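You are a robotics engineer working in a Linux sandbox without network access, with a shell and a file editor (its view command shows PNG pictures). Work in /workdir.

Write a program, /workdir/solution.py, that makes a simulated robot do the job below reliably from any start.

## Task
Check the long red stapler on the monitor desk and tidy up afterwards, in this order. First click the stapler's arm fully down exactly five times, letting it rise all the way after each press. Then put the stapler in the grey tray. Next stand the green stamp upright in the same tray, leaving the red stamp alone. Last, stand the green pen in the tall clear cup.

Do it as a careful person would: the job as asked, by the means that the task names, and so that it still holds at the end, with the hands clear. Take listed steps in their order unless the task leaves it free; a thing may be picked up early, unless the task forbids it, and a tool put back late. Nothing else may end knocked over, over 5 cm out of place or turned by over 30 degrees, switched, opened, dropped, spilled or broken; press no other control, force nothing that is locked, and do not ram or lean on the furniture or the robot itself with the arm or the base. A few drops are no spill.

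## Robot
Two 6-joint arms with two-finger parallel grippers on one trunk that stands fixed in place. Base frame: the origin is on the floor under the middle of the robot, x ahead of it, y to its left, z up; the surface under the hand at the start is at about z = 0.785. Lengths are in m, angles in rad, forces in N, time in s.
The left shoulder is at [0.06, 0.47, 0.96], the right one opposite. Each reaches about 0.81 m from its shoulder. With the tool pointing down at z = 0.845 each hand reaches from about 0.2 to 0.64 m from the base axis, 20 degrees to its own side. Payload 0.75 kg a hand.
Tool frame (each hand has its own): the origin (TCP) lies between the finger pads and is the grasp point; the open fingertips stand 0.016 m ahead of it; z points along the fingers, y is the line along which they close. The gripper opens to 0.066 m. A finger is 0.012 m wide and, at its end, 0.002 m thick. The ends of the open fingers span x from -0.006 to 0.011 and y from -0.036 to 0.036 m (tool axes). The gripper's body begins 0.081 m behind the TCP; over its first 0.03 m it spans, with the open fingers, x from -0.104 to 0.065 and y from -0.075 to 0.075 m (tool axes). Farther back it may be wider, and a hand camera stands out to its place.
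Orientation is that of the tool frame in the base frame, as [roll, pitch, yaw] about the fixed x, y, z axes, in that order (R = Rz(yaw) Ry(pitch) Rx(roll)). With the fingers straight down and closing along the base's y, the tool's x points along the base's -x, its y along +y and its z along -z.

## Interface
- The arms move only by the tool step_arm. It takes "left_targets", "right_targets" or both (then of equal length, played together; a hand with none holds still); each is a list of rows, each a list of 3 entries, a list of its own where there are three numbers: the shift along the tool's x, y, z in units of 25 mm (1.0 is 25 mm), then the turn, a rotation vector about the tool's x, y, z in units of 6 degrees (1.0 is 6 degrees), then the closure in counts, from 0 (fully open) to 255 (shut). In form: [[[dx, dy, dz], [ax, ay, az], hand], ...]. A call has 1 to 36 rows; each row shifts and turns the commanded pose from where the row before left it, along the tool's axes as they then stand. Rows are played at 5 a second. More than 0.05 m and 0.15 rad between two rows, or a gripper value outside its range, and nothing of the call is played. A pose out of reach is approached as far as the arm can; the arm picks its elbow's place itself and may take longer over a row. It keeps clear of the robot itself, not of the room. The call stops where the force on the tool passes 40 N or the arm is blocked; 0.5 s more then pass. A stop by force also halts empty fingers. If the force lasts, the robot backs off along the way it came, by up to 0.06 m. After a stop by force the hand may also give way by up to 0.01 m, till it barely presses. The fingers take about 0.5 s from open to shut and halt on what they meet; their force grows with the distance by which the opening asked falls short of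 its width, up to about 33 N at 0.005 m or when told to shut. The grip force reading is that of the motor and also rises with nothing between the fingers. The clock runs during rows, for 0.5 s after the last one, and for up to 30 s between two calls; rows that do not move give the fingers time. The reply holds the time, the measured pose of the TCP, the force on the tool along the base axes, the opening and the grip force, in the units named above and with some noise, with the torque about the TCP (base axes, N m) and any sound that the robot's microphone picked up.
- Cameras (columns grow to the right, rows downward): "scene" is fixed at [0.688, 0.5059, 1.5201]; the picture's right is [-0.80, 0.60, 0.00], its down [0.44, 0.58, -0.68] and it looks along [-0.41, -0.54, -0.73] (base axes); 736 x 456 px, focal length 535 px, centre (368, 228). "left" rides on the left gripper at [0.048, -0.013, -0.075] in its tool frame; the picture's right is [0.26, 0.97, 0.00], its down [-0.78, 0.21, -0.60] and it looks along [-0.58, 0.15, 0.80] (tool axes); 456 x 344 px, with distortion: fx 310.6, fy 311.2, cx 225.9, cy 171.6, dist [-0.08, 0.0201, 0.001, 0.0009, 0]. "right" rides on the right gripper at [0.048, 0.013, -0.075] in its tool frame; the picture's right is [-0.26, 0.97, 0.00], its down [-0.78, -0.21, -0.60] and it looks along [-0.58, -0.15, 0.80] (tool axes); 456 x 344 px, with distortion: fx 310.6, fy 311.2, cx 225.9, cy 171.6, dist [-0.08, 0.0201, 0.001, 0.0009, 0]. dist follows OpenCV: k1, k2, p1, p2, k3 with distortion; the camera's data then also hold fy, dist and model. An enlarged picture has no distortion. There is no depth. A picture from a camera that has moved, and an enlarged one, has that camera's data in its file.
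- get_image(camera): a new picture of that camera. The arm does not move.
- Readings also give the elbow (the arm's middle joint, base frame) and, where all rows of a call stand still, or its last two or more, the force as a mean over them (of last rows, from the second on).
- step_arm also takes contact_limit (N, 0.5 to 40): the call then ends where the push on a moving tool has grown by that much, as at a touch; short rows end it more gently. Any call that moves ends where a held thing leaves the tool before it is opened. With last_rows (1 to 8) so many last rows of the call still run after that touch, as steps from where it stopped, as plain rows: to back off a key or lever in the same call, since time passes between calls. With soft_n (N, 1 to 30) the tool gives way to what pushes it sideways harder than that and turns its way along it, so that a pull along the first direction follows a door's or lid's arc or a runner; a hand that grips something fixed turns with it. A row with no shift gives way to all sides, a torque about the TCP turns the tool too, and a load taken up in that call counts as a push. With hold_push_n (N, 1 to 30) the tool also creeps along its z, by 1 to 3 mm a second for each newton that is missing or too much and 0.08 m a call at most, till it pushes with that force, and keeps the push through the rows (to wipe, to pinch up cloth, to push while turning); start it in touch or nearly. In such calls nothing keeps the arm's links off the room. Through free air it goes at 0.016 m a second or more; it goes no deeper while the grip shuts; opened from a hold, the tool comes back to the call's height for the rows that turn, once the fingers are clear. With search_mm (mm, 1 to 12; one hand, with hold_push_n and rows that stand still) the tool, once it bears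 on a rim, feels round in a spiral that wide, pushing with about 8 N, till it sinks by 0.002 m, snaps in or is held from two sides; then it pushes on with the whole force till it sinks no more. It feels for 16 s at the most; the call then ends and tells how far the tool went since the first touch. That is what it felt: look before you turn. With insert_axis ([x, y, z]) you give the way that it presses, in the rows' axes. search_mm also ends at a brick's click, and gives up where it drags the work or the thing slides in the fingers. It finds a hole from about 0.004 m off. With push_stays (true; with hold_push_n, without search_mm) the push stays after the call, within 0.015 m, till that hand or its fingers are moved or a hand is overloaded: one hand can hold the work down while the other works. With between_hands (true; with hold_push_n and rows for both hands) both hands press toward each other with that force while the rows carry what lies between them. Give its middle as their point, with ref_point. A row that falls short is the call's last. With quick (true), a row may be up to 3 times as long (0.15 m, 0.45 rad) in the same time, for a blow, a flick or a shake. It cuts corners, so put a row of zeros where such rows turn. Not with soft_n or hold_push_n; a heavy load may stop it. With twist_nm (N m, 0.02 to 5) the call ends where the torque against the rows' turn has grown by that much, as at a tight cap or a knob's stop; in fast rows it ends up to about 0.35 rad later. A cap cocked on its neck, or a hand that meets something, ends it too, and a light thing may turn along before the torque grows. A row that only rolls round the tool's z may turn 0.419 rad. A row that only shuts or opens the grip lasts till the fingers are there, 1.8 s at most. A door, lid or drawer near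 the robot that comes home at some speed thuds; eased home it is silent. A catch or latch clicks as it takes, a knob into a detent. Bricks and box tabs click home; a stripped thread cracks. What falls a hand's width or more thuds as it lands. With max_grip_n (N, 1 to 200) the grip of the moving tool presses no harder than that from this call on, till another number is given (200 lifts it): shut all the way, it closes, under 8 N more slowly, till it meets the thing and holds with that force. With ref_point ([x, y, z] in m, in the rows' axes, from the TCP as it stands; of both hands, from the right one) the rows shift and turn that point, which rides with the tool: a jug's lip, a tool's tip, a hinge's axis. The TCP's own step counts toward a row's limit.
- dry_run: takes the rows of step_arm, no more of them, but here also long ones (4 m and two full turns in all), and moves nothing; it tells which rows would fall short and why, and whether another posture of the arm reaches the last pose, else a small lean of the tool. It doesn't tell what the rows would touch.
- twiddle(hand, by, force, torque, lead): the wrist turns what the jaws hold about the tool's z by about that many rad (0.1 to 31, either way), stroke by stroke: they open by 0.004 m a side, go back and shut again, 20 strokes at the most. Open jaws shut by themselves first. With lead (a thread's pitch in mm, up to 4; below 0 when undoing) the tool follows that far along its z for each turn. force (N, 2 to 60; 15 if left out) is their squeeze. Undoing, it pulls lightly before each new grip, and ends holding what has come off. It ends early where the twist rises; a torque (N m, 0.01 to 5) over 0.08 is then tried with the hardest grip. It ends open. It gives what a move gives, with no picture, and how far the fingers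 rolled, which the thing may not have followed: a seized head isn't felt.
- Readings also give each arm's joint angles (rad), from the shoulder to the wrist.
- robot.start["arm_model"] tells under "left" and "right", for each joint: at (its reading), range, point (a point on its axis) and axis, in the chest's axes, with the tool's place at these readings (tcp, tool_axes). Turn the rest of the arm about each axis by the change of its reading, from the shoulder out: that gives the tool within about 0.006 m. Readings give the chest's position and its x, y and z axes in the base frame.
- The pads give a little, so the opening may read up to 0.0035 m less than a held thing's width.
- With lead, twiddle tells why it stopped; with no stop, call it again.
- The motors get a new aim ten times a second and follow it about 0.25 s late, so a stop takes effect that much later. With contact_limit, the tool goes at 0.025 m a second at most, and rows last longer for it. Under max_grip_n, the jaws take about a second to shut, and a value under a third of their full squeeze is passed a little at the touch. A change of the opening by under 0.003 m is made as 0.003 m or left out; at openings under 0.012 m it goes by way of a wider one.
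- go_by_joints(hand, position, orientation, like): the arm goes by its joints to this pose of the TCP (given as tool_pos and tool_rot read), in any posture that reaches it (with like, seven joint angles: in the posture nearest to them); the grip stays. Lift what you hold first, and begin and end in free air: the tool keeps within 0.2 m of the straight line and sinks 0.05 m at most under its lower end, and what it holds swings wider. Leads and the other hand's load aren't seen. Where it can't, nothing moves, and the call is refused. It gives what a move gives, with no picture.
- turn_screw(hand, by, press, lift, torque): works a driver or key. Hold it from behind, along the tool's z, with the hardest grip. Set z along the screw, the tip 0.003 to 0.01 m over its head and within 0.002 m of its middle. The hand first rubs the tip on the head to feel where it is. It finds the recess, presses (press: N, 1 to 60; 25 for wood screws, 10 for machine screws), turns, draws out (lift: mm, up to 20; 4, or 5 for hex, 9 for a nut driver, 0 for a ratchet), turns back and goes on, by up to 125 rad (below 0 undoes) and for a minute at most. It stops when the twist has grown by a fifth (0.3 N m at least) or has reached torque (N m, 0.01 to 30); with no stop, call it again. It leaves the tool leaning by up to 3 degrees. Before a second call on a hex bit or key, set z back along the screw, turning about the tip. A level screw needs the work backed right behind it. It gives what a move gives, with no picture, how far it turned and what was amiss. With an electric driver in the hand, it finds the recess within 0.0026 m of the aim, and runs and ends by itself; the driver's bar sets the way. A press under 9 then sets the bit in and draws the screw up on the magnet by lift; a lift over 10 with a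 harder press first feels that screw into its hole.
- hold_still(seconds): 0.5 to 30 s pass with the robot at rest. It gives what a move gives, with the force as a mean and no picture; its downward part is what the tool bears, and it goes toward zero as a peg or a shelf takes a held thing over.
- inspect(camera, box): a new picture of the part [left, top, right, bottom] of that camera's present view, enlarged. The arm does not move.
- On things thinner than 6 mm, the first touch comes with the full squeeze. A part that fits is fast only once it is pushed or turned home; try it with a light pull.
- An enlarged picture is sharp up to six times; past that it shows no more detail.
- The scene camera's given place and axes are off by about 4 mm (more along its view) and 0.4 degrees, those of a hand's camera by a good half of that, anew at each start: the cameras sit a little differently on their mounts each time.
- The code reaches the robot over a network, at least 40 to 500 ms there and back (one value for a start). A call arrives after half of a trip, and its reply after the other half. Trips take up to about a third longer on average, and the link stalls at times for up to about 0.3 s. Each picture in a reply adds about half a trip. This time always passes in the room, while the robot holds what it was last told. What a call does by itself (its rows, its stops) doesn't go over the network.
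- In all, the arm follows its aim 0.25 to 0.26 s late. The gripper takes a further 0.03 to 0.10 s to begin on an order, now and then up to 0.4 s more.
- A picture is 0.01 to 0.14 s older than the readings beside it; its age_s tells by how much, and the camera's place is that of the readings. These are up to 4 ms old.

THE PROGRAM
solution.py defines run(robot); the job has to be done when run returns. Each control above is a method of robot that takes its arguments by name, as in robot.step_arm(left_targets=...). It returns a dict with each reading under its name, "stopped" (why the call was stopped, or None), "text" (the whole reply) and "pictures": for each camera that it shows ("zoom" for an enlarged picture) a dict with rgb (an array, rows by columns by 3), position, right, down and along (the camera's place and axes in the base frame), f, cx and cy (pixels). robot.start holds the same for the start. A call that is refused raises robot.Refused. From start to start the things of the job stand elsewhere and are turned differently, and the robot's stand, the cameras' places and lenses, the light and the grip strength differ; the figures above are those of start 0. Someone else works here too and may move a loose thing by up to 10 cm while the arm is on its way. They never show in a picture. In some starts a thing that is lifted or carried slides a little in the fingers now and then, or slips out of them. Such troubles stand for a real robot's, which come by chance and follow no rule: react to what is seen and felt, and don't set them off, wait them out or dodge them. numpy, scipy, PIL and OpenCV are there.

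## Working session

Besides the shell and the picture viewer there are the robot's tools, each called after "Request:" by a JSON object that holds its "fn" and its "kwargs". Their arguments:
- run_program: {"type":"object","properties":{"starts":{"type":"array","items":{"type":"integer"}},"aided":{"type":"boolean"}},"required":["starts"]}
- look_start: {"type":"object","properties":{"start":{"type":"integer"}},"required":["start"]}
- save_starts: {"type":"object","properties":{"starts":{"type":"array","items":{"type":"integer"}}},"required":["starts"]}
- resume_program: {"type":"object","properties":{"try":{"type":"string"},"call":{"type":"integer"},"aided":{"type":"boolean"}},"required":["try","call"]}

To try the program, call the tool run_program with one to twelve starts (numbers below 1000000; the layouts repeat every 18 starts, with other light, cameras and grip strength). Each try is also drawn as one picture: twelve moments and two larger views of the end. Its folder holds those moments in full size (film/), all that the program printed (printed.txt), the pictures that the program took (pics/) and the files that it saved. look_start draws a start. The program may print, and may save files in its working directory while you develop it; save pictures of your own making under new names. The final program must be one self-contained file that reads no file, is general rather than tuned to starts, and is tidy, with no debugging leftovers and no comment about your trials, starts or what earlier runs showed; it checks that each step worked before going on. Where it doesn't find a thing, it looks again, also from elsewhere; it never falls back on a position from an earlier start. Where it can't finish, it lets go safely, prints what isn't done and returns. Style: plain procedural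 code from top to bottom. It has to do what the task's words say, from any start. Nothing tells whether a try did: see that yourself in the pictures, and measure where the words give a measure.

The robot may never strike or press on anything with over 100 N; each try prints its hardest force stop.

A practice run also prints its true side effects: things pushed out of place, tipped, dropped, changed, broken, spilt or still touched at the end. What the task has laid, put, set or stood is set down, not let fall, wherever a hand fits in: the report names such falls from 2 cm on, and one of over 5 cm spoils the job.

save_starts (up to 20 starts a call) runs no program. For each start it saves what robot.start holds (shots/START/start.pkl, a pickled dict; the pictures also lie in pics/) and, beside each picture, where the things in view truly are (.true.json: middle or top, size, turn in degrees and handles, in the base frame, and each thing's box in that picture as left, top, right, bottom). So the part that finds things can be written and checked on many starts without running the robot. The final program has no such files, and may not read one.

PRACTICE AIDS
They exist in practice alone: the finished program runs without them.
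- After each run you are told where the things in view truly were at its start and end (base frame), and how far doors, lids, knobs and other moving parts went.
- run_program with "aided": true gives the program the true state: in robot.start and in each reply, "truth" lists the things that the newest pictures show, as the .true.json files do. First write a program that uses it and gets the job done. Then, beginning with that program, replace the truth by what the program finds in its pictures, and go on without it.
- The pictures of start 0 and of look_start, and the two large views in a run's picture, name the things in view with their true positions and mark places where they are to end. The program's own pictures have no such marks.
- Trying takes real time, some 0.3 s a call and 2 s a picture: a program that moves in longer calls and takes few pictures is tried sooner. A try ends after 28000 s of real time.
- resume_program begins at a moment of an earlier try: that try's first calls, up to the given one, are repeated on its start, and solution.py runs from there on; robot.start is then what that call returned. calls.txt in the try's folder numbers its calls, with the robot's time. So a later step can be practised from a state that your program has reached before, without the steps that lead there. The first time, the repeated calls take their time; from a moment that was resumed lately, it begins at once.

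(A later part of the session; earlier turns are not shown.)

```bash
cd /workdir && cat src/4_job.py
```

```text
# ---------------------------------------------------------------- looking around

DESK_SPOTS = np.array([[0.42, 0.0, DESK], [0.42, 0.2, DESK], [0.4, -0.2, DESK], [0.3, 0.1, DESK], [0.52, 0.05, DESK]])


def watch(hand, point, advance=0.2, swing=0.0, roll=0.0):
    """Aim a hand's camera at a point. With the usual values, the hand stands back out of the way."""
    way = point - shoulder(hand)
    bearing = np.arctan2(way[1], way[0]) + swing
    advance = min(advance, length(way[:2]) - 0.12)
    poses = []
    for back, height in itertools.product((0, 0.04, 0.08, 0.16), (0, 0.05, -0.05)):
        eye = shoulder(hand) + [0, 0, 0.27 - 0.3 * advance + height]
        eye[:2] += (advance - back) * np.array([np.cos(bearing), np.sin(bearing)])
        sight = point - eye
        camera = pose_of(eye, y=np.arccos(sight[2] / length(sight)), z=np.arctan2(sight[1], sight[0]))
        poses.append([camera @ pose_of(z=roll) @ pose_of(y=24 * DEG) @ pose_of([-0.048, 0, 0.075])])
    best = choose(hand, np.array(poses), 0.3 * np.arange(len(poses)), OPEN)
    if not best:
        raise RuntimeError(f"the {hand} hand has no place to look from")
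    travel(hand, poses[best[0][1]][0])
    set_fingers(hand, OPEN)


def look(name, first=None, wanted=1):
    """Check a thing from one camera after another, till enough of them have seen it in its place.

    Gives None where no camera can tell. Furniture may hide the thing from the scene camera, so
    that one does not outvote the hands' cameras.
    """
    votes, told = 0, False
    for camera in sorted(PICTURE_SIZE, key=lambda camera: camera != first):
        view = close_view(camera, name, where[name]) if votes < wanted else None
        there = verdict(name, measure(view)[name]) if view else None
        votes += (there is True) - (there is False and camera in SIDE)
        told = told or there is not None
    return votes > 0 if told else None


def check_grip(name):
    """Look how a thing is held; gives how far it has slid in the fingers, at its farthest corner."""
    arm, corners = arms[holder(name)], np.concatenate(BLOCKS[name])
    before = placed(arm["grip"], corners)
    cameras = sorted(PICTURE_SIZE, key=lambda camera: camera != holder(name))
    views = [close_view(camera, name, where[name]) for camera in cameras]
    measure_grip(name, [view for view in views if view])
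    return length(placed(arm["grip"], corners) - before).max()


def find(name, needed=True):
    """Make sure where a thing is: check it, or else search for it from one place after another."""
    free, last = [hand for hand in SIDE if not arms[hand]["holds"]], where.get(name)
    if last is not None:
        if look(name):
            return
        for hand in free:
            watch(hand, middle(name))
        loosen(name, RESTING / 4)
        if look(name):
            return
    tour = [(spot, advance, swing) for advance, swing in ((0.2, 0), (0.4, 0.25)) for spot in DESK_SPOTS]
    for stand in [None] + tour:
        cameras = free
        if stand:
            cameras = [min(free, key=lambda hand: length(stand[0] - shoulder(hand)))]
            for hand in set(free) - set(cameras):
                watch(hand, DESK_SPOTS[0])
            watch(cameras[0], *stand)
        views = [take_view(camera) for camera in ["scene"] + cameras]
        for fallen, view in itertools.product((False, True)[:1 + (name in GOAL)], views):
            if search(view, name, fallen) and look(name, wanted=3):
                return
    where.pop(name, None)
    if last is not None:
        believe(name, last, RESTING)
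    if needed:
        raise RuntimeError(f"the {name} is nowhere to be seen")


def check_desk():
    """Find again whatever is no longer where it was."""
    for name, grade in measure(take_view("scene")).items():
        if verdict(name, grade) is False and not holder(name):
            find(name, needed=False)


def desk_edge(view):
    """The x at which the white desk begins in the scene camera's picture."""
    xs, ys = np.arange(0.1, 0.4, 0.005), np.arange(-0.3, 0.3, 0.01)
    pixels = np.array([project(view, view["given"], np.array([[x, y, DESK] for y in ys]))[0] for x in xs])
    light = np.median(sample(view["maps"]["light"], pixels), axis=1)
    return xs[np.argmax(light[4:] - light[:-4]) + 2]


def fence_off():
    """Keep the arms off the monitor behind the things and the machine to the right of them."""
    spots = np.array([pose[:3, 3] for pose in where.values()]) / MM
    behind, beside = spots[:, 0].max() + 55, spots[:, 1].min() - 140
    monitor = where["green stamp"][1, 3] / MM + 80
    now["furniture"] = [DESK_TOP, PLATFORM,
                        block((behind, 1200), (monitor, 1200), (890, 1500)),
                        block((behind + 100, 1200), (-1200, 1200), (700, 1500)),
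                        block((behind - 260, 1200), (-1200, beside), (700, 890)),
                        block((behind - 160, 1200), (-1200, beside), (890, 1500))]


def survey():
    """Find the things and calibrate both hands on them."""
    now["whole"] = {camera: take_view(camera) for camera in PICTURE_SIZE}
    now["scene eye"] = now["whole"]["scene"]["given"][:3, 3]
    now["desk edge"] = desk_edge(now["whole"]["scene"])
    names = ["stapler", "green stamp", "tray", "pen", "red stamp", "cup"]
    for name in names:
        search(now["whole"]["scene"], name)
    for hand in SIDE:
        measure_fingers(now["whole"][hand])
        watch(hand, DESK_SPOTS[0])
    for hand in SIDE:
        for advance, swing, roll in ((0.2, 0, 0), (0.36, 0.3, 0.5), (0.36, -0.3, -0.5), (0.2, 0, 0)):
            watch(hand, DESK_SPOTS[0] + [0, 0.05 * SIDE[hand], 0], advance, swing, roll)
            view = take_view(hand)
            measure(view)
            for name in names:
                if name not in where:
                    search(view, name)
    for name in names:
        if name not in where or not look(name, wanted=2):
            where.pop(name, None)
            find(name, needed=name != "red stamp")
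    fence_off()


# ---------------------------------------------------------------- clicking the stapler

CLICKS = 5
PRESS_POINT, PRESS_STROKE = np.array([0.041, 0, 0.0585]), np.array([0.004, 0, -0.0158])
PRESS_DOUBT = 6 * MM
FIRM_PUSH = 14    # N, well over what the stapler's spring and the joints' friction read together


def leaning(tilt, turn):
    """The tool pointing down, tilted toward the side that it is turned to."""
    return pose_of(y=(180 - tilt) * DEG, z=turn * DEG)


def on_tips(tool, point, spread):
    """The tool shifted so that its fingertips end at a point; `spread` weighs the lowest corner."""
    tips = placed(tool, np.concatenate(both_fingers(FINGER_END[:4], 0)))
    weights = np.exp((tips[:, 2].min() - tips[:, 2]) / spread)
    return shifted(tool, point - np.r_[weights @ tips[:, :2] / weights.sum(), tips[:, 2].min()])


def push_to_stop(hand, bottom):
    """Push down till the fingers sink no farther, and give how high over this pose that is.

    The joints' friction can hold the fingers through one push, so one is enough only under a firm force.
    """
    lags = arms[hand]["lags"].copy()
    sinking = succeeds(reach, hand, shifted(bottom, -5 * MM * UP), SLOW, 1)
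    arms[hand]["lags"] = lags
    heights = [np.inf, true_tool(hand)[2, 3] - bottom[2, 3]]
    while sinking and heights[-1] > -PRESS_DOUBT:
        pushed = succeeds(play, hand, [shifted(arms[hand]["aim"], -k * MM * UP) for k in (2, 4, 4)])
        heights.append(true_tool(hand)[2, 3] - bottom[2, 3])
        firm = now["reply"][hand + "_wrist_force"][2] > FIRM_PUSH
        sinking = pushed and heights[-2 if firm else -3] - heights[-1] > 1.2 * MM
    return min(heights)


def press(hand, touch):
    """Press the stapler's arm down to its stop and count the click."""
    reach(hand, touch, tolerance=1)
    if abs(push_to_stop(hand, shifted(touch, where["stapler"][:3, :3] @ PRESS_STROKE))) >= PRESS_DOUBT:
        raise RuntimeError("the stapler's arm was not felt on its stop")
    now["clicks"] += 1
    loosen("stapler", RESTING / 6)


def click_stapler():
    find("stapler")
    if now["clicks"] == CLICKS:
        return
    check_desk()
    stances = list(itertools.product(range(0, 50, 5), range(0, 360, 15)))
    touches = np.array([on_tips(leaning(*stance), PRESS_POINT, 1 * MM) for stance in stances])
    sweeps = np.stack([shifted(where["stapler"] @ touches, up * UP) for up in (-0.025, 0, 0.05)], 1)
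    costs = np.array([tilt / 30 for tilt, _ in stances])
    plans = [(cost, hand, index) for hand in SIDE for cost, index in choose(hand, sweeps, costs, 0, skip="stapler")]
    if not plans:
        raise RuntimeError("no hand can press the stapler")
    _, hand, index = min(plans)
    watch(OTHER[hand], middle("stapler"))
    travel(hand, sweeps[index, 2])
    if not look("stapler", hand, wanted=2):
        raise RuntimeError("the stapler is not where it was")
    set_fingers(hand, 0)
    while True:
        reach(hand, shifted(where["stapler"] @ touches[index], 12 * MM * UP), tolerance=2 * MM)
        if not look("stapler", OTHER[hand]):
            raise RuntimeError("the stapler is not seen with its arm up")
        if now["clicks"] == CLICKS:
            break
        press(hand, where["stapler"] @ touches[index])
    reach(hand, shifted(where["stapler"] @ touches[index], 0.05 * UP), GENTLE, 0.01)
    watch(hand, middle("stapler"))


# ---------------------------------------------------------------- tidying up

GOAL = {"stapler": "tray", "green stamp": "tray", "pen": "cup"}
JAWS = {"stapler": 0.056, "green stamp": OPEN, "pen": 0.028}
PAUSES = {"stapler": (0.048, 0.01), "green stamp": (0.035, 0.01), "pen": (0.095, 0.07)}
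BACK = 0.05


def grasps(name):
    """Tool poses in a thing's own axes that grip it, as taken and as held, and how much each is disliked.

    The fingers go over the centre of weight where they can, so that a slide does not become a swing.
    Fingers that close askew turn the thing on the desk until it lies flat between them.
    """
    found, centred = [], pose_of([-PAD[0], 0, 0])
    if name == "stapler":
        for tilt, turn, skew, along in itertools.product(range(-30, 61, 10), (0, 180), (0, -10, 10, -20, 20),
                                                         (0, -0.025, 0.025)):
            tool = shifted(leaning(tilt, turn), [along - 0.003, 0, 0.044 + along / 10]) @ centred
            found.append((tool, skew, (tilt / 45) ** 2 + abs(skew) / 10 + 8 * bool(along)))
    if name == "green stamp":
        steepest, back = (70, 0) if upright(name) else (130, 7 * MM)
        for tilt, turn, skew in itertools.product(range(-steepest, steepest + 1, 10), range(0, 360, 90),
                                                  (0, -15, 15, -30, 30)):
            tool = shifted(leaning(tilt, turn), [0, 0, 0.052]) @ pose_of([0, 0, -back]) @ centred
            found.append((tool, skew, (tilt / 60) ** 2 + abs(skew) / 20 + (turn % 180 > 0) * (1 + abs(skew) / 5)))
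    if name == "pen":
        # The rubber grip gives a better hold than the end with the clip.
        for tilt, turn, along in itertools.product(range(-40, 51, 10), (0, 180), (-40, -32, 32, 40)):
            tool = on_tips(leaning(tilt, turn), np.array([along, 0, -4.2]) * MM, 4 * MM)
            found.append((tool, 0, (tilt / 50) ** 2 + 3 * (along < 0) + abs(along) / 80))
    held, _, costs = map(np.array, zip(*found))
    vertical = np.r_[0, 0, 0, where[name][2, :3]]
    return np.array([nudged(tool, skew * DEG * vertical) for tool, skew, _ in found]), held, costs


def relay_berths(name):
    """Stops on the desk for a thing that no single grasp takes all the way, and their costs.

    They are rated by how well the hand next to the goal can take the thing on from there. A fallen
    stamp may also be laid down again, where that hand can take it aslant.
    """
    places = itertools.product(now["desk edge"] + np.arange(0.1, 0.29, 0.03), np.arange(-0.12, 0.2, 0.03),
                               range(0, 360, 30))
    spots = np.array([pose_of([x, y, DESK], z=turn * DEG) for x, y, turn in places
                      if floor_under(name, [x, y, DESK]) == DESK])
    costs = 4 + (np.max([length(spots[:, :2, 3] - shoulder(hand)[:2]) for hand in SIDE], axis=0) - 0.5) / 0.08
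    hand = min(SIDE, key=lambda hand: length(shoulder(hand) - middle(GOAL[name])))
    usual, *fallen = resting_poses(name, name == "green stamp" and not upright(name))
    _, tools, dislikes = grasps(name)
    onward = strain(hand, joints_for(hand, (spots @ usual)[:, None] @ tools[dislikes < 0.5]))
    found = list(zip(spots @ usual, costs + np.minimum(onward.min(1, initial=9), 9)))
    for rest in fallen:
        aslant = spots @ shifted(leaning(45, 0), [-0.02, 0, 0.022])
        found += [(spots[index] @ rest, cost + 8)
                  for cost, index in choose(hand, aslant[:, None], costs, OPEN, count=40, skip=name)]
    return map(np.array, zip(*found))


def berths(name, relay):
    """Where a thing may be set down, in the axes of its goal, and how much each place is disliked."""
    goal, hull = where[GOAL[name]], np.concatenate([skin(corners, 0.02) for corners in BLOCKS[name]])
    if relay:
        poses, costs = relay_berths(name)
    elif name == "pen":
        poses = goal @ [pose_of([0, 0, CUP_FLOOR + 0.072], y=end * DEG, z=turn * DEG)
                        for end in (90, -90) for turn in range(0, 360, 15)]
        costs = np.zeros(len(poses))
    else:
        rows = (-42, -34, 34, 42) if name == "stapler" else range(-45, 46, 15)
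        places = itertools.product(range(-60, 61, 20), rows, range(0, 360, 10 if name == "stapler" else 30))
        poses = np.array([pose_of([x * MM, y * MM, TRAY_FLOOR], z=turn * DEG) for x, y, turn in places])
        poses = goal @ poses[(np.abs(placed(poses, hull)[..., :2]) < TRAY_INSIDE - 12 * MM).all((1, 2))]
        costs = 20 * np.maximum(now["desk edge"] + 0.15 - poses[:, 0, 3], 0)
    for other in set(where) - {name, None if relay else GOAL[name]}:
        points = within(other, placed(poses, hull))
        free = np.min([gap_to(corners, points).min(1) for corners in BLOCKS[other]], axis=0) > 0.022
        poses, costs = poses[free], costs[free]
    return np.linalg.inv(goal) @ poses, costs


def pauses(name, relay):
    """The heights over its berth at which a thing arrives, and at which it is last looked at."""
    return (0.035, 0.01) if relay else PAUSES[name]


def hides(tools, eye, point):
    """For each tool pose: whether the hand would stand between an eye and a point."""
    sight = placed(np.linalg.inv(tools), np.linspace(point, eye, 60))
    return np.min([gap_to(corners, sight).min(1) for corners in hand_blocks(0)], axis=0) < 0.012


def best_berth(hand, name, grip, relay, poses, costs):
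    """The cheapest of these berths for a thing held like this, as a list of one (cost, index) or none."""
    tools = where[GOAL[name]] @ poses @ np.linalg.inv(grip)
    hover, _ = pauses(name, relay)
    sweeps = np.stack([shifted(tools, hover * UP), tools, tools @ pose_of([0, 0, -BACK])], 1)
    costs = costs + strain(hand, joints_for(hand, sweeps[:, 2]))
    if name == "pen" and not relay:
        mouth, onlooker = middle("cup") + 0.05 * UP, shoulder(OTHER[hand]) * [1, 0.6, 1] + [0.35, 0, 0.15]
        costs += 3 * hides(sweeps[:, 0], onlooker, mouth) + hides(sweeps[:, 0], now["scene eye"], mouth)
    return choose(hand, sweeps[:, :2], costs, JAWS[name], load=name, grip=grip)


def plan_grasp(name, rounds):
    """The hand and grasp that serve best for both taking a thing and setting it down.

    The more rounds the thing has been carried, the less a further stop on the way is liked.
    """
    tools, held, costs = grasps(name)
    taken = where[name] @ tools
    sweeps = np.stack([taken @ pose_of([0, 0, -back]) for back in (BACK, BACK / 2, 0)], 1)
    # With the fingers one above the other, a grip would tip the thing or lean on the desk.
    costs = np.where(np.abs(taken[:, 2, 1]) < 0.45, costs, np.inf)
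    takes = [(cost, hand, index) for hand in SIDE for cost, index in choose(
        hand, sweeps, costs + strain(hand, joints_for(hand, shifted(taken, 0.03 * UP))) / 4, JAWS[name], count=14)]
    plans = []
    for relay in (False, True):
        poses, prices = berths(name, relay)
        prices = prices + 3 * rounds * relay
        for cost, hand, index in sorted(takes):
            if not plans or cost + prices.min(initial=99) < min(plans)[0]:
                best = best_berth(hand, name, np.linalg.inv(held[index]), relay, poses, prices)
                plans += [(cost + more, hand, index, relay) for more, _ in best]
    if not plans:
        raise RuntimeError(f"no hand can take the {name}")
    _, hand, index, relay = min(plans)
    return hand, tools[index], held[index], relay


def pick_up(name, hand, grasp, held, relay):
    watch(OTHER[hand], middle(name))
    set_fingers(hand, JAWS[name])
    travel(hand, where[name] @ grasp @ pose_of([0, 0, -BACK]))
    for back, wanted in ((0.022, 2), (0, 1)):
        if not look(name, hand, wanted):
            raise RuntimeError(f"the {name} is not where it was")
        reach(hand, where[name] @ grasp @ pose_of([0, 0, -back]))
    width = np.ptp(placed(np.linalg.inv(grasp), PARTS[name][0][1])[:, 1])
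    set_fingers(hand, 0, stages=3)
    if not 4 * MM < opening(hand) < width + 6 * MM:
        raise RuntimeError(f"the fingers missed the {name}")
    grip = np.linalg.inv(true_tool(hand)) @ where[name] @ grasp @ np.linalg.inv(held)
    arms[hand].update({"holds": name, "grip": grip, "held width": opening(hand), "relay": relay})
    reach(hand, shifted(true_tool(hand), 0.025 * UP), tolerance=0.01)


def set_down(name):
    hand, goal = holder(name), GOAL[name]
    arm, relay = arms[hand], arms[hand]["relay"]
    check_grip(name)
    if not relay:
        # A swing of the pen in the fingers shows best from close by and from the side.
        advance, swing = (0.4, -0.5 * SIDE[hand]) if name == "pen" else (0.2, 0)
        watch(OTHER[hand], middle(goal), advance, swing)
        if look(goal) is False:
            find(goal)
    poses, costs = berths(name, relay)
    # Where the fingers would touch first, the thing is let go a few millimetres higher.
    for drop in (0, 4 * MM, 12 * MM)[:3 if name == "pen" else 2]:
        best = best_berth(hand, name, arm["grip"], relay, shifted(poses, drop * UP), costs)
        if best:
            break
    else:
        arm["relay"] = not relay
        raise RuntimeError(f"the {name} can't be set down as it is held")

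    def over_berth(height):
        return shifted(where[goal] @ poses[best[0][1]] @ np.linalg.inv(arm["grip"]), (drop + height) * UP)

    hover, low = pauses(name, relay)
    if relay:
        watch(OTHER[hand], over_berth(0)[:3, 3])
    travel(hand, over_berth(hover))
    for heights in ((hover, low), (low, 0)):
        if not relay and look(goal) is False:
            raise RuntimeError(f"the {goal} is not where it was")
        if check_grip(name) > 12 * MM:
            raise RuntimeError(f"the {name} has slid in the fingers")
        for height in heights:
            reach(hand, over_berth(height))
    arm["holds"] = None
    set_fingers(hand, JAWS[name], stages=3)
    loosen(name, ASKEW / 2 if name == "pen" and not relay else RESTING / 4)
    loosen(goal, RESTING / 6)
    reach(hand, true_tool(hand) @ pose_of([0, 0, -BACK]), tolerance=0.01)
    watch(hand, middle(name))


def in_place(name):
    """Whether a thing, as last seen, rests in its tray or cup."""
    pose = where[name]
    if name == "pen":
        # Nothing but the cup can hold the pen this steeply.
        return abs(pose[2, 0]) > np.cos(30 * DEG) and length(within("cup", pose[:3, 3])[0, :2]) < 0.035
    corners = within("tray", placed(pose, np.concatenate(BLOCKS[name])))
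    on_its_side = name == "stapler" and abs(pose[2, 1]) > np.cos(15 * DEG)
    return (np.abs(corners[:, :2]) < TRAY_INSIDE + 6 * MM).all() and (pose[2, 2] > np.cos(6 * DEG) or on_its_side)


def tidy(name):
    for rounds in range(5):
        if not holder(name):
            find(GOAL[name])
            find(name)
            if in_place(name):
                return
            check_desk()
            pick_up(name, *plan_grasp(name, rounds))
        set_down(name)
    raise RuntimeError(f"the {name} does not stay in the {GOAL[name]}")


def back_off(hand):
    """Draw a hand a little away from whatever it was doing."""
    tool = true_tool(hand)
    if tool[2, 3] > DESK + 0.2:
        return
    if arms[hand]["holds"]:
        reach(hand, shifted(tool, 0.02 * UP), tolerance=0.01)
        return
    if opening(hand) > 3 * MM:
        set_fingers(hand, OPEN)
    succeeds(reach, hand, tool @ pose_of([0, 0, -BACK]), SLOW, 0.01)
    watch(hand, DESK_SPOTS[0])


def let_go(hand):
    """Set down what a hand holds, on a free place or else right below, and stand back."""
    arm = arms[hand]
    arm["relay"] = True
    if arm["holds"] and not attempt(set_down, arm["holds"]) and arm["holds"]:
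        corners = placed(where[arm["holds"]], np.concatenate(BLOCKS[arm["holds"]]))
        drop = corners[:, 2].min() - floor_under(arm["holds"], corners.mean(0))
        arm["holds"] = None
        reach(hand, shifted(true_tool(hand), -drop * UP), tolerance=3 * MM)
    back_off(hand)


def succeeds(step, *arguments):
    try:
        step(*arguments)
    except (RuntimeError, now["robot"].Refused) as trouble:
        print(f"Trouble: {trouble}.")
        return False
    return True


def attempt(step, *arguments):
    """Do a step, backing off and beginning it anew after trouble; False if it keeps failing."""
    for setbacks in range(10):
        now["whim"] = max(setbacks - 1, 0)
        if succeeds(step, *arguments):
            return True
        for hand in SIDE:
            succeeds(back_off, hand)
    return False


def run(robot):
    doubt = np.concatenate(list(DOUBT.values()))
    where.clear()
    now.update(robot=robot, reply=robot.start, mean=np.zeros(len(doubt)), cov=np.diag(doubt ** 2),
               clicks=0, furniture=[DESK_TOP, PLATFORM], dice=np.random.default_rng(0), whim=0)
    for hand in SIDE:
        arms[hand] = {"aim": read_tool(hand), "width": OPEN, "lags": FIRST_LAGS.copy(),
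                      "holds": None, "grip": None}
    steps = [("find the things", survey), ("click the stapler five times", click_stapler)]
    steps += [(f"put the {name} in the {goal}", tidy, name) for name, goal in GOAL.items()]
    steps += [(f"see that the {name} has stayed", tidy, name) for name in GOAL]
    while steps and attempt(*steps[0][1:]):
        steps.pop(0)
    if steps:
        for hand in SIDE:
            attempt(let_go, hand)
    print("Not done: " + "; ".join(step[0] for step in steps) + "." if steps else "All done.")
```

Request:
{"fn": "run_program", "kwargs": {"starts": [149,150,151,152,153,154,155,156,157,158,159,160], "aided": false}}

```text
start 149: the program ran to its end; ended at 347 s after 249 calls; force stops 0; side effects: none; picture: runs/038_start149/film.png
truly, at the start (base frame, m): stapler arm middle [0.322, 0.008, 0.826], turned to -0.0 degrees (shut 0.0, open 9.0); stapler middle [0.321, 0.009, 0.801], turned -21.0 degrees; scrap tray top [0.32, -0.19, 0.788], turned 58.0 degrees; passed stamp middle [0.51, -0.02, 0.82], turned -90.0 degrees; pen middle [0.277, 0.222, 0.79], turned 3.0 degrees; tall sample cup middle [0.367, 0.106, 0.828], turned 85.0 degrees; computer power button middle [0.577, 0.185, 0.914], slid to -0.0 (shut 0.0, open 0.004); scrap tray middle [0.32, -0.19, 0.796], turned 58.0 degrees; reject stamp middle [0.48, 0.25, 0.82], turned -90.0 degrees; tied cable bundle middle [0.626, 0.066, 0.799], turned -78.0 degrees; power adapter middle [0.615, -0.095, 0.801], turned -98.0 degrees
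truly, at the end (base frame, m): stapler arm middle [0.349, -0.209, 0.829], turned to -0.0 degrees (shut 0.0, open 9.0); stapler middle [0.35, -0.208, 0.804], turned -122.0 degrees; scrap tray top [0.32, -0.19, 0.788], turned 58.0 degrees; passed stamp middle [0.318, -0.141, 0.823], turned -122.0 degrees; pen middle [0.358, 0.102, 0.859], turned -164.0 degrees; tall sample cup middle [0.367, 0.106, 0.828], turned 85.0 degrees; scrap tray middle [0.32, -0.19, 0.796], turned 58.0 degrees; reject stamp middle [0.48, 0.25, 0.82], turned -90.0 degrees
truly, parts that move: stapler arm turns from 0 (shut) to 9 (open) degrees: -0 at the start, -0 to 9 on the way, -0 at the end; computer power button slides from 0 (shut) to 4 (open) mm: -0 at the start, -0 to -0 on the way, -0 at the end; melt flow tester start button slides from 0 (shut) to 4 (open) mm: -0 at the start, -0 to -0 on the way, -0 at the end; melt flow tester heat button slides from 0 (shut) to 4 (open) mm: -0 at the start, -0 to -0 on the way, -0 at the end; right desk outlet switch turns from 0 (shut) to 24 (open) degrees: 24 at the start, 24 to 24 on the way, 24 at the end
All done.

start 150: the program ran to its end; ended at 353 s after 255 calls; force stops 0; side effects: none; picture: runs/038_start150/film.png
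truly, at the start (base frame, m): stapler arm middle [0.457, -0.044, 0.826], turned to -0.0 degrees (shut 0.0, open 9.0); stapler middle [0.456, -0.044, 0.801], turned -8.0 degrees; scrap tray top [0.353, -0.228, 0.788], turned -164.0 degrees; passed stamp middle [0.56, -0.02, 0.82], turned -90.0 degrees; pen middle [0.311, 0.209, 0.79], turned -138.0 degrees; tall sample cup middle [0.414, 0.172, 0.828], turned -29.0 degrees; scrap tray middle [0.353, -0.228, 0.796], turned -164.0 degrees; reject stamp middle [0.53, 0.25, 0.82], turned -90.0 degrees; computer power button middle [0.627, 0.185, 0.914], slid to -0.0 (shut 0.0, open 0.004); power adapter middle [0.665, -0.095, 0.801], turned -98.0 degrees
truly, at the end (base frame, m): stapler arm middle [0.362, -0.262, 0.829], turned to -0.0 degrees (shut 0.0, open 9.0); stapler middle [0.363, -0.262, 0.804], turned -163.0 degrees; passed stamp middle [0.383, -0.187, 0.823], turned -163.0 degrees; pen middle [0.406, 0.165, 0.859], turned -133.0 degrees; tall sample cup middle [0.414, 0.172, 0.828], turned -29.0 degrees; scrap tray middle [0.353, -0.228, 0.796], turned -164.0 degrees; power adapter middle [0.665, -0.095, 0.801], turned -98.0 degrees; reject stamp middle [0.53, 0.25, 0.82], turned -90.0 degrees; computer power button middle [0.627, 0.185, 0.914], slid to -0.0 (shut 0.0, open 0.004); adapter cord middle [0.717, -0.254, 0.789]
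truly, parts that move: stapler arm turns from 0 (shut) to 9 (open) degrees: -0 at the start, -0 to 9 on the way, -0 at the end; computer power button slides from 0 (shut) to 4 (open) mm: -0 at the start, -0 to -0 on the way, -0 at the end; die plug knob slides from 0 (shut) to 35 (open) mm: 0 at the start, 0 to 0 on the way, 0 at the end; melt flow tester start button slides from 0 (shut) to 4 (open) mm: -0 at the start, -0 to -0 on the way, -0 at the end; melt flow tester heat button slides from 0 (shut) to 4 (open) mm: -0 at the start, -0 to -0 on the way, -0 at the end; melt flow tester purge button slides from 0 (shut) to 4 (open) mm: -0 at the start, -0 to -0 on the way, -0 at the end; melt flow tester cut button slides from 0 (shut) to 4 (open) mm: -0 at the start, -0 to -0 on the way, -0 at the end; right desk outlet switch turns from 0 (shut) to 24 (open) degrees: 24 at the start, 24 to 24 on the way, 24 at the end
All done.

start 151: the program ran to its end; ended at 538 s after 314 calls; force stops 0; side effects: none; picture: runs/038_start151/film.png
truly, at the start (base frame, m): stapler arm middle [0.379, 0.089, 0.826], turned to -0.0 degrees (shut 0.0, open 9.0); stapler middle [0.379, 0.088, 0.801], turned 89.0 degrees; scrap tray top [0.399, -0.188, 0.788], turned 26.0 degrees; passed stamp middle [0.56, 0.03, 0.82], turned -90.0 degrees; pen middle [0.36, 0.227, 0.79], turned -18.0 degrees; tall sample cup middle [0.447, 0.152, 0.828], turned 103.0 degrees; scrap tray middle [0.399, -0.188, 0.796], turned 26.0 degrees; computer power button middle [0.627, 0.235, 0.914], slid to -0.0 (shut 0.0, open 0.004); reject stamp middle [0.53, 0.3, 0.82], turned -90.0 degrees; tied cable bundle middle [0.676, 0.116, 0.799], turned -78.0 degrees
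truly, at the end (base frame, m): stapler arm middle [0.386, -0.157, 0.829], turned to -0.0 degrees (shut 0.0, open 9.0); stapler middle [0.385, -0.158, 0.804], turned 27.0 degrees; passed stamp middle [0.455, -0.21, 0.823], turned -153.0 degrees; pen middle [0.44, 0.145, 0.86], turned -135.0 degrees; tall sample cup middle [0.447, 0.152, 0.828], turned 103.0 degrees; scrap tray middle [0.399, -0.188, 0.796], turned 27.0 degrees; reject stamp middle [0.53, 0.3, 0.82], turned -90.0 degrees; computer power button middle [0.627, 0.235, 0.914], slid to -0.0 (shut 0.0, open 0.004); power adapter middle [0.665, -0.045, 0.801], turned -98.0 degrees; adapter cord middle [0.717, -0.204, 0.789]
truly, parts that move: stapler arm turns from 0 (shut) to 9 (open) degrees: -0 at the start, -0 to 9 on the way, -0 at the end; computer power button slides from 0 (shut) to 4 (open) mm: -0 at the start, -0 to -0 on the way, -0 at the end; melt flow tester start button slides from 0 (shut) to 4 (open) mm: -0 at the start, -0 to -0 on the way, -0 at the end; die plug knob slides from 0 (shut) to 35 (open) mm: 0 at the start, 0 to 0 on the way, 0 at the end; melt flow tester heat button slides from 0 (shut) to 4 (open) mm: -0 at the start, -0 to -0 on the way, -0 at the end; right desk outlet switch turns from 0 (shut) to 24 (open) degrees: 24 at the start, 24 to 24 on the way, 24 at the end
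All done.

start 152: the program ran to its end; ended at 450 s after 304 calls; force stops 0; side effects: none; picture: runs/038_start152/film.png
truly, at the start (base frame, m): stapler arm middle [0.382, -0.002, 0.826], turned to -0.0 degrees (shut 0.0, open 9.0); stapler middle [0.381, -0.001, 0.801], turned -42.0 degrees; scrap tray top [0.377, -0.225, 0.788], turned 101.0 degrees; passed stamp middle [0.56, -0.02, 0.82], turned -90.0 degrees; pen middle [0.274, 0.152, 0.79], turned 54.0 degrees; tall sample cup middle [0.434, 0.198, 0.828], turned 90.0 degrees; scrap tray middle [0.377, -0.225, 0.796], turned 101.0 degrees; reject stamp middle [0.53, 0.25, 0.82], turned -90.0 degrees; computer power button middle [0.627, 0.185, 0.914], slid to -0.0 (shut 0.0, open 0.004); tied cable bundle middle [0.676, 0.066, 0.799], turned -78.0 degrees
truly, at the end (base frame, m): stapler arm middle [0.409, -0.217, 0.829], turned to -0.0 degrees (shut 0.0, open 9.0); stapler middle [0.409, -0.219, 0.804], turned 100.0 degrees; passed stamp middle [0.326, -0.194, 0.823], turned 102.0 degrees; pen middle [0.428, 0.207, 0.859], turned 112.0 degrees; tall sample cup middle [0.434, 0.198, 0.828], turned 90.0 degrees; scrap tray middle [0.377, -0.225, 0.796], turned 101.0 degrees; power adapter middle [0.665, -0.095, 0.801], turned -98.0 degrees; reject stamp middle [0.53, 0.25, 0.82], turned -90.0 degrees; adapter cord middle [0.717, -0.254, 0.789]; computer power button middle [0.627, 0.185, 0.914], slid to -0.0 (shut 0.0, open 0.004); computer monitor middle [0.735, 0.485, 1.062], turned -90.0 degrees; tied cable bundle middle [0.676, 0.066, 0.799], turned -78.0 degrees
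truly, parts that move: stapler arm turns from 0 (shut) to 9 (open) degrees: -0 at the start, -0 to 9 on the way, -0 at the end; computer power button slides from 0 (shut) to 4 (open) mm: -0 at the start, -0 to -0 on the way, -0 at the end; right desk outlet switch turns from 0 (shut) to 24 (open) degrees: 24 at the start, 24 to 24 on the way, 24 at the end
All done.

start 153: the program ran to its end; ended at 425 s after 288 calls; force stops 0; side effects: none; picture: runs/038_start153/film.png
truly, at the start (base frame, m): stapler arm middle [0.363, -0.035, 0.826], turned to -0.0 degrees (shut 0.0, open 9.0); stapler middle [0.362, -0.035, 0.801], turned -4.0 degrees; scrap tray top [0.323, -0.257, 0.788], turned -78.0 degrees; passed stamp middle [0.56, -0.02, 0.82], turned -90.0 degrees; pen middle [0.368, 0.232, 0.79], turned -161.0 degrees; tall sample cup middle [0.412, 0.073, 0.828], turned 161.0 degrees; scrap tray middle [0.323, -0.257, 0.796], turned -78.0 degrees; reject stamp middle [0.53, 0.25, 0.82], turned -90.0 degrees; computer power button middle [0.627, 0.185, 0.914], slid to -0.0 (shut 0.0, open 0.004)
truly, at the end (base frame, m): stapler arm middle [0.356, -0.252, 0.829], turned to -0.0 degrees (shut 0.0, open 9.0); stapler middle [0.356, -0.25, 0.804], turned -78.0 degrees; passed stamp middle [0.271, -0.228, 0.823], turned 102.0 degrees; pen middle [0.402, 0.073, 0.86], turned 162.0 degrees; tall sample cup middle [0.412, 0.073, 0.828], turned 161.0 degrees; scrap tray middle [0.323, -0.257, 0.796], turned -78.0 degrees; power adapter middle [0.665, -0.095, 0.801], turned -98.0 degrees; reject stamp middle [0.53, 0.25, 0.82], turned -90.0 degrees; computer power button middle [0.627, 0.185, 0.914], slid to -0.0 (shut 0.0,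 open 0.004)
truly, parts that move: stapler arm turns from 0 (shut) to 9 (open) degrees: -0 at the start, -0 to 9 on the way, -0 at the end; computer power button slides from 0 (shut) to 4 (open) mm: -0 at the start, -0 to -0 on the way, -0 at the end; melt flow tester start button slides from 0 (shut) to 4 (open) mm: -0 at the start, -0 to -0 on the way, -0 at the end; melt flow tester heat button slides from 0 (shut) to 4 (open) mm: -0 at the start, -0 to -0 on the way, -0 at the end; melt flow tester purge button slides from 0 (shut) to 4 (open) mm: -0 at the start, -0 to -0 on the way, -0 at the end; melt flow bench drawer slides from 0 (shut) to 410 (open) mm: 0 at the start, 0 to 0 on the way, 0 at the end; melt flow tester cut button slides from 0 (shut) to 4 (open) mm: -0 at the start, -0 to -0 on the way, -0 at the end
All done.

start 154: the program ran to its end; ended at 476 s after 305 calls; force stops 0; side effects: none; picture: runs/038_start154/film.png
truly, at the start (base frame, m): stapler arm middle [0.328, -0.043, 0.826], turned to -0.0 degrees (shut 0.0, open 9.0); stapler middle [0.329, -0.043, 0.801], turned -178.0 degrees; scrap tray top [0.313, -0.178, 0.788], turned 178.0 degrees; passed stamp middle [0.56, -0.02, 0.82], turned -90.0 degrees; pen middle [0.401, 0.06, 0.79], turned -158.0 degrees; tall sample cup middle [0.46, 0.253, 0.828], turned -152.0 degrees; reject stamp middle [0.53, 0.25, 0.82], turned -90.0 degrees; scrap tray middle [0.313, -0.178, 0.796], turned 178.0 degrees; computer power button middle [0.627, 0.185, 0.914], slid to -0.0 (shut 0.0, open 0.004)
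truly, at the end (base frame, m): stapler arm middle [0.313, -0.145, 0.829], turned to -0.0 degrees (shut 0.0, open 9.0); stapler middle [0.315, -0.145, 0.804], turned 179.0 degrees; scrap tray top [0.313, -0.178, 0.788], turned 178.0 degrees; passed stamp middle [0.353, -0.223, 0.823], turned 179.0 degrees; pen middle [0.453, 0.245, 0.859], turned -127.0 degrees; tall sample cup middle [0.46, 0.253, 0.828], turned -152.0 degrees; scrap tray middle [0.313, -0.178, 0.796], turned 178.0 degrees
truly, parts that move: stapler arm turns from 0 (shut) to 9 (open) degrees: -0 at the start, -0 to 9 on the way, -0 at the end; computer power button slides from 0 (shut) to 4 (open) mm: -0 at the start, -0 to -0 on the way, -0 at the end; die plug knob slides from 0 (shut) to 35 (open) mm: 0 at the start, 0 to 0 on the way, 0 at the end; melt flow tester start button slides from 0 (shut) to 4 (open) mm: -0 at the start, -0 to -0 on the way, -0 at the end; right desk outlet switch turns from 0 (shut) to 24 (open) degrees: 24 at the start, 24 to 24 on the way, 24 at the end
All done.

start 155: the program ran to its end; ended at 461 s after 286 calls; force stops 0; side effects: none; picture: runs/038_start155/film.png
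truly, at the start (base frame, m): stapler arm middle [0.404, -0.028, 0.826], turned to -0.0 degrees (shut 0.0, open 9.0); stapler middle [0.403, -0.028, 0.801], turned 12.0 degrees; scrap tray top [0.326, -0.183, 0.788], turned 2.0 degrees; passed stamp middle [0.51, -0.02, 0.82], turned -90.0 degrees; pen middle [0.218, 0.132, 0.79], turned -77.0 degrees; tall sample cup middle [0.35, 0.23, 0.828], turned -16.0 degrees; scrap tray middle [0.326, -0.183, 0.796], turned 2.0 degrees; computer power button middle [0.577, 0.185, 0.914], slid to -0.0 (shut 0.0, open 0.004); reject stamp middle [0.48, 0.25, 0.82], turned -90.0 degrees; power adapter middle [0.615, -0.095, 0.801], turned -98.0 degrees; die plug knob middle [0.463, -0.544, 1.052], slid to 0.0 (shut 0.0, open 0.035); tied cable bundle middle [0.626, 0.066, 0.799], turned -78.0 degrees; adapter cord middle [0.667, -0.254, 0.789]
truly, at the end (base frame, m): stapler arm middle [0.327, -0.15, 0.829], turned to -0.0 degrees (shut 0.0, open 9.0); stapler middle [0.325, -0.15, 0.804], turned 3.0 degrees; passed stamp middle [0.348, -0.228, 0.823], turned 2.0 degrees; pen middle [0.346, 0.22, 0.86], turned -120.0 degrees; tall sample cup middle [0.35, 0.23, 0.828], turned -16.0 degrees; scrap tray middle [0.326, -0.183, 0.796], turned 3.0 degrees; reject stamp middle [0.48, 0.25, 0.82], turned -90.0 degrees; power adapter middle [0.615, -0.095, 0.801], turned -98.0 degrees; computer power button middle [0.577, 0.185, 0.914], slid to -0.0 (shut 0.0, open 0.004); computer monitor middle [0.685, 0.485, 1.062], turned -90.0 degrees; die plug knob middle [0.463, -0.544, 1.052], slid to 0.0 (shut 0.0, open 0.035); tied cable bundle middle [0.626, 0.066, 0.799], turned -78.0 degrees; adapter cord middle [0.667, -0.254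, 0.789]
truly, parts that move: stapler arm turns from 0 (shut) to 9 (open) degrees: -0 at the start, -0 to 9 on the way, -0 at the end; computer power button slides from 0 (shut) to 4 (open) mm: -0 at the start, -0 to -0 on the way, -0 at the end; die plug knob slides from 0 (shut) to 35 (open) mm: 0 at the start, 0 to 0 on the way, 0 at the end; melt flow tester start button slides from 0 (shut) to 4 (open) mm: -0 at the start, -0 to -0 on the way, -0 at the end; right desk outlet switch turns from 0 (shut) to 24 (open) degrees: 24 at the start, 24 to 24 on the way, 24 at the end; melt flow tester heat button slides from 0 (shut) to 4 (open) mm: -0 at the start, -0 to -0 on the way, -0 at the end; melt flow tester purge button slides from 0 (shut) to 4 (open) mm: -0 at the start, -0 to -0 on the way, -0 at the end
Trouble: the stapler is not seen with its arm up.
All done.

start 156: the program ran to its end; ended at 602 s after 376 calls; force stops 0; side effects: none; picture: runs/038_start156/film.png
truly, at the start (base frame, m): stapler arm middle [0.461, 0.073, 0.826], turned to -0.0 degrees (shut 0.0, open 9.0); stapler middle [0.462, 0.072, 0.801], turned 132.0 degrees; scrap tray top [0.36, -0.207, 0.788], turned 108.0 degrees; passed stamp middle [0.56, -0.02, 0.82], turned -90.0 degrees; pen middle [0.305, 0.148, 0.79], turned 165.0 degrees; tall sample cup middle [0.352, 0.085, 0.828], turned 9.0 degrees; scrap tray middle [0.36, -0.207, 0.796], turned 108.0 degrees; reject stamp middle [0.53, 0.25, 0.82], turned -90.0 degrees; computer power button middle [0.627, 0.185, 0.914], slid to -0.0 (shut 0.0, open 0.004); die plug knob middle [0.513, -0.544, 1.052], slid to 0.0 (shut 0.0, open 0.035); power adapter middle [0.665, -0.095, 0.801], turned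 -98.0 degrees; tied cable bundle middle [0.676, 0.066, 0.799], turned -78.0 degrees; adapter cord middle [0.717, -0.254, 0.789]
truly, at the end (base frame, m): stapler arm middle [0.392, -0.198, 0.829], turned to -0.0 degrees (shut 0.0, open 9.0); stapler middle [0.391, -0.197, 0.804], turned -72.0 degrees; passed stamp middle [0.331, -0.26, 0.823], turned 110.0 degrees; pen middle [0.361, 0.079, 0.859], turned -31.0 degrees; tall sample cup middle [0.352, 0.085, 0.828], turned 9.0 degrees; scrap tray middle [0.36, -0.207, 0.796], turned 108.0 degrees; power adapter middle [0.665, -0.095, 0.801], turned -98.0 degrees; die plug knob middle [0.513, -0.544, 1.052], slid to 0.0 (shut 0.0, open 0.035); reject stamp middle [0.53, 0.25, 0.82], turned -90.0 degrees; adapter cord middle [0.717, -0.254, 0.789]
truly, parts that move: stapler arm turns from 0 (shut) to 9 (open) degrees: -0 at the start, -0 to 9 on the way, -0 at the end; computer power button slides from 0 (shut) to 4 (open) mm: -0 at the start, -0 to -0 on the way, -0 at the end; die plug knob slides from 0 (shut) to 35 (open) mm: 0 at the start, 0 to 0 on the way, 0 at the end; right desk outlet switch turns from 0 (shut) to 24 (open) degrees: 24 at the start, 24 to 24 on the way, 24 at the end; melt flow tester start button slides from 0 (shut) to 4 (open) mm: -0 at the start, -0 to -0 on the way, -0 at the end; melt flow bench drawer slides from 0 (shut) to 410 (open) mm: 0 at the start, 0 to 0 on the way, 0 at the end
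Trouble: the pen is not where it was.
All done.

start 157: the program ran to its end; ended at 416 s after 300 calls; force stops 0; side effects: none; picture: runs/038_start157/film.png
truly, at the start (base frame, m): stapler arm middle [0.492, 0.096, 0.826], turned to -0.0 degrees (shut 0.0, open 9.0); stapler middle [0.493, 0.096, 0.801], turned -169.0 degrees; scrap tray top [0.357, -0.247, 0.788], turned -105.0 degrees; passed stamp middle [0.56, -0.02, 0.82], turned -90.0 degrees; pen middle [0.304, 0.117, 0.79], turned 164.0 degrees; tall sample cup middle [0.46, 0.236, 0.828], turned -139.0 degrees; scrap tray middle [0.357, -0.247, 0.796], turned -105.0 degrees; computer power button middle [0.627, 0.185, 0.914], slid to -0.0 (shut 0.0, open 0.004); reject stamp middle [0.53, 0.25, 0.82], turned -90.0 degrees
truly, at the end (base frame, m): stapler arm middle [0.391, -0.258, 0.829], turned to -0.0 degrees (shut 0.0, open 9.0); stapler middle [0.391, -0.257, 0.804], turned -105.0 degrees; passed stamp middle [0.339, -0.201, 0.823], turned -105.0 degrees; pen middle [0.459, 0.246, 0.859], turned 95.0 degrees; tall sample cup middle [0.46, 0.236, 0.828], turned -139.0 degrees; scrap tray middle [0.357, -0.247, 0.796], turned -105.0 degrees; power adapter middle [0.665, -0.095, 0.801], turned -98.0 degrees; reject stamp middle [0.53, 0.25, 0.82], turned -90.0 degrees; computer monitor middle [0.735, 0.485, 1.062], turned -90.0 degrees; adapter cord middle [0.717, -0.254, 0.789]; computer power button middle [0.627, 0.185, 0.914], slid to -0.0 (shut 0.0, open 0.004)
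truly, parts that move: stapler arm turns from 0 (shut) to 9 (open) degrees: -0 at the start, -0 to 9 on the way, -0 at the end; computer power button slides from 0 (shut) to 4 (open) mm: -0 at the start, -0 to -0 on the way, -0 at the end; melt flow tester start button slides from 0 (shut) to 4 (open) mm: -0 at the start, -0 to -0 on the way, -0 at the end; melt flow tester heat button slides from 0 (shut) to 4 (open) mm: -0 at the start, -0 to -0 on the way, -0 at the end; melt flow tester purge button slides from 0 (shut) to 4 (open) mm: -0 at the start, -0 to -0 on the way, -0 at the end; melt flow bench drawer slides from 0 (shut) to 410 (open) mm: 0 at the start, 0 to 0 on the way, 0 at the end; right desk outlet switch turns from 0 (shut) to 24 (open) degrees: 24 at the start, 24 to 24 on the way, 24 at the end
All done.

start 158: the program ran to its end; ended at 453 s after 311 calls; force stops 0; side effects: none; picture: runs/038_start158/film.png
truly, at the start (base frame, m): stapler arm middle [0.488, -0.045, 0.826], turned to -0.0 degrees (shut 0.0, open 9.0); stapler middle [0.487, -0.045, 0.801], turned -5.0 degrees; scrap tray top [0.428, -0.201, 0.788], turned 165.0 degrees; passed stamp middle [0.61, 0.03, 0.82], turned -90.0 degrees; pen middle [0.326, 0.099, 0.79], turned -89.0 degrees; tall sample cup middle [0.489, 0.235, 0.828], turned 0.0 degrees; scrap tray middle [0.428, -0.201, 0.796], turned 165.0 degrees; die plug knob middle [0.563, -0.494, 1.052], slid to 0.0 (shut 0.0, open 0.035); reject stamp middle [0.58, 0.3, 0.82], turned -90.0 degrees
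truly, at the end (base frame, m): stapler arm middle [0.439, -0.17, 0.829], turned to -0.0 degrees (shut 0.0, open 9.0); stapler middle [0.437, -0.169, 0.804], turned -14.0 degrees; passed stamp middle [0.456, -0.255, 0.823], turned -14.0 degrees; pen middle [0.481, 0.228, 0.86], turned -143.0 degrees; tall sample cup middle [0.489, 0.235, 0.828], turned 0.0 degrees; scrap tray middle [0.428, -0.201, 0.796], turned 165.0 degrees; die plug knob middle [0.563, -0.494, 1.052], slid to 0.0 (shut 0.0, open 0.035); reject stamp middle [0.58, 0.3, 0.82], turned -90.0 degrees; power adapter middle [0.715, -0.045, 0.801], turned -98.0 degrees; computer power button middle [0.677, 0.235, 0.914], slid to -0.0 (shut 0.0, open 0.004)
truly, parts that move: stapler arm turns from 0 (shut) to 9 (open) degrees: -0 at the start, -0 to 9 on the way, -0 at the end; die plug knob slides from 0 (shut) to 35 (open) mm: 0 at the start, 0 to 0 on the way, 0 at the end; computer power button slides from 0 (shut) to 4 (open) mm: -0 at the start, -0 to -0 on the way, -0 at the end; melt flow tester start button slides from 0 (shut) to 4 (open) mm: -0 at the start, -0 to -0 on the way, -0 at the end; melt flow bench drawer slides from 0 (shut) to 410 (open) mm: 0 at the start, 0 to 0 on the way, 0 at the end; right desk outlet switch turns from 0 (shut) to 24 (open) degrees: 24 at the start, 24 to 24 on the way, 24 at the end
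All done.

start 159: the program ran to its end; ended at 475 s after 282 calls; force stops 0; side effects: none; picture: runs/038_start159/film.png
truly, at the start (base frame, m): stapler arm middle [0.438, 0.047, 0.826], turned to -0.0 degrees (shut 0.0, open 9.0); stapler middle [0.438, 0.046, 0.801], turned 86.0 degrees; scrap tray top [0.35, -0.222, 0.788], turned -31.0 degrees; passed stamp middle [0.56, -0.07, 0.82], turned -90.0 degrees; pen middle [0.333, 0.19, 0.79], turned -32.0 degrees; tall sample cup middle [0.38, 0.081, 0.828], turned 87.0 degrees; scrap tray middle [0.35, -0.222, 0.796], turned -31.0 degrees; reject stamp middle [0.53, 0.2, 0.82], turned -90.0 degrees; computer power button middle [0.627, 0.135, 0.914], slid to -0.0 (shut 0.0, open 0.004)
truly, at the end (base frame, m): stapler arm middle [0.367, -0.191, 0.829], turned to -0.0 degrees (shut 0.0, open 9.0); stapler middle [0.368, -0.192, 0.804], turned 149.0 degrees; scrap tray top [0.35, -0.222, 0.788], turned -31.0 degrees; passed stamp middle [0.361, -0.279, 0.823], turned 149.0 degrees; pen middle [0.379, 0.091, 0.859], turned 79.0 degrees; tall sample cup middle [0.38, 0.081, 0.828], turned 87.0 degrees; scrap tray middle [0.35, -0.222, 0.796], turned -31.0 degrees; power adapter middle [0.665, -0.145, 0.801], turned -98.0 degrees; computer power button middle [0.627, 0.135, 0.914], slid to -0.0 (shut 0.0, open 0.004); reject stamp middle [0.53, 0.2, 0.82], turned -90.0 degrees; tied cable bundle middle [0.676, 0.016, 0.799], turned -78.0 degrees
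truly, parts that move: stapler arm turns from 0 (shut) to 9 (open) degrees: -0 at the start, -0 to 9 on the way, -0 at the end; computer power button slides from 0 (shut) to 4 (open) mm: -0 at the start, -0 to -0 on the way, -0 at the end; melt flow tester start button slides from 0 (shut) to 4 (open) mm: -0 at the start, -0 to -0 on the way, -0 at the end; right desk outlet switch turns from 0 (shut) to 24 (open) degrees: 24 at the start, 24 to 24 on the way, 24 at the end; die plug knob slides from 0 (shut) to 35 (open) mm: 0 at the start, 0 to 0 on the way, 0 at the end
Trouble: the stapler's arm was not felt on its stop.
All done.

start 160: the program ran to its end; ended at 578 s after 362 calls; force stops 0; side effects: none; picture: runs/038_start160/film.png
truly, at the start (base frame, m): stapler arm middle [0.471, 0.011, 0.826], turned to -0.0 degrees (shut 0.0, open 9.0); stapler middle [0.471, 0.01, 0.801], turned 106.0 degrees; scrap tray top [0.406, -0.214, 0.788], turned -144.0 degrees; passed stamp middle [0.61, 0.03, 0.82], turned -90.0 degrees; pen middle [0.43, 0.172, 0.79], turned -70.0 degrees; tall sample cup middle [0.527, 0.286, 0.828], turned 169.0 degrees; scrap tray middle [0.406, -0.214, 0.796], turned -144.0 degrees; reject stamp middle [0.58, 0.3, 0.82], turned -90.0 degrees; computer power button middle [0.677, 0.235, 0.914], slid to -0.0 (shut 0.0, open 0.004)
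truly, at the end (base frame, m): stapler arm middle [0.43, -0.243, 0.829], turned to -0.0 degrees (shut 0.0, open 9.0); stapler middle [0.428, -0.244, 0.804], turned 37.0 degrees; passed stamp middle [0.416, -0.152, 0.823], turned 35.0 degrees; pen middle [0.523, 0.295, 0.859], turned 107.0 degrees; tall sample cup middle [0.527, 0.286, 0.828], turned 169.0 degrees; scrap tray middle [0.41, -0.212, 0.796], turned -144.0 degrees; reject stamp middle [0.58, 0.3, 0.82], turned -90.0 degrees; power adapter middle [0.715, -0.045, 0.801], turned -98.0 degrees; adapter cord middle [0.767, -0.204, 0.789]; computer power button middle [0.677, 0.235, 0.914], slid to -0.0 (shut 0.0, open 0.004)
truly, parts that move: stapler arm turns from 0 (shut) to 9 (open) degrees: -0 at the start, -0 to 9 on the way, -0 at the end; computer power button slides from 0 (shut) to 4 (open) mm: -0 at the start, -0 to -0 on the way, -0 at the end; die plug knob slides from 0 (shut) to 35 (open) mm: 0 at the start, 0 to 0 on the way, 0 at the end; melt flow tester start button slides from 0 (shut) to 4 (open) mm: -0 at the start, -0 to -0 on the way, -0 at the end; melt flow tester heat button slides from 0 (shut) to 4 (open) mm: -0 at the start, -0 to -0 on the way, -0 at the end; melt flow tester purge button slides from 0 (shut) to 4 (open) mm: -0 at the start, -0 to -0 on the way, -0 at the end; melt flow bench drawer slides from 0 (shut) to 410 (open) mm: 0 at the start, 0 to 0 on the way, 0 at the end; melt flow tester cut button slides from 0 (shut) to 4 (open) mm: -0 at the start, -0 to -0 on the way, -0 at the end
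Trouble: the pen has slid in the fingers.
All done.
```

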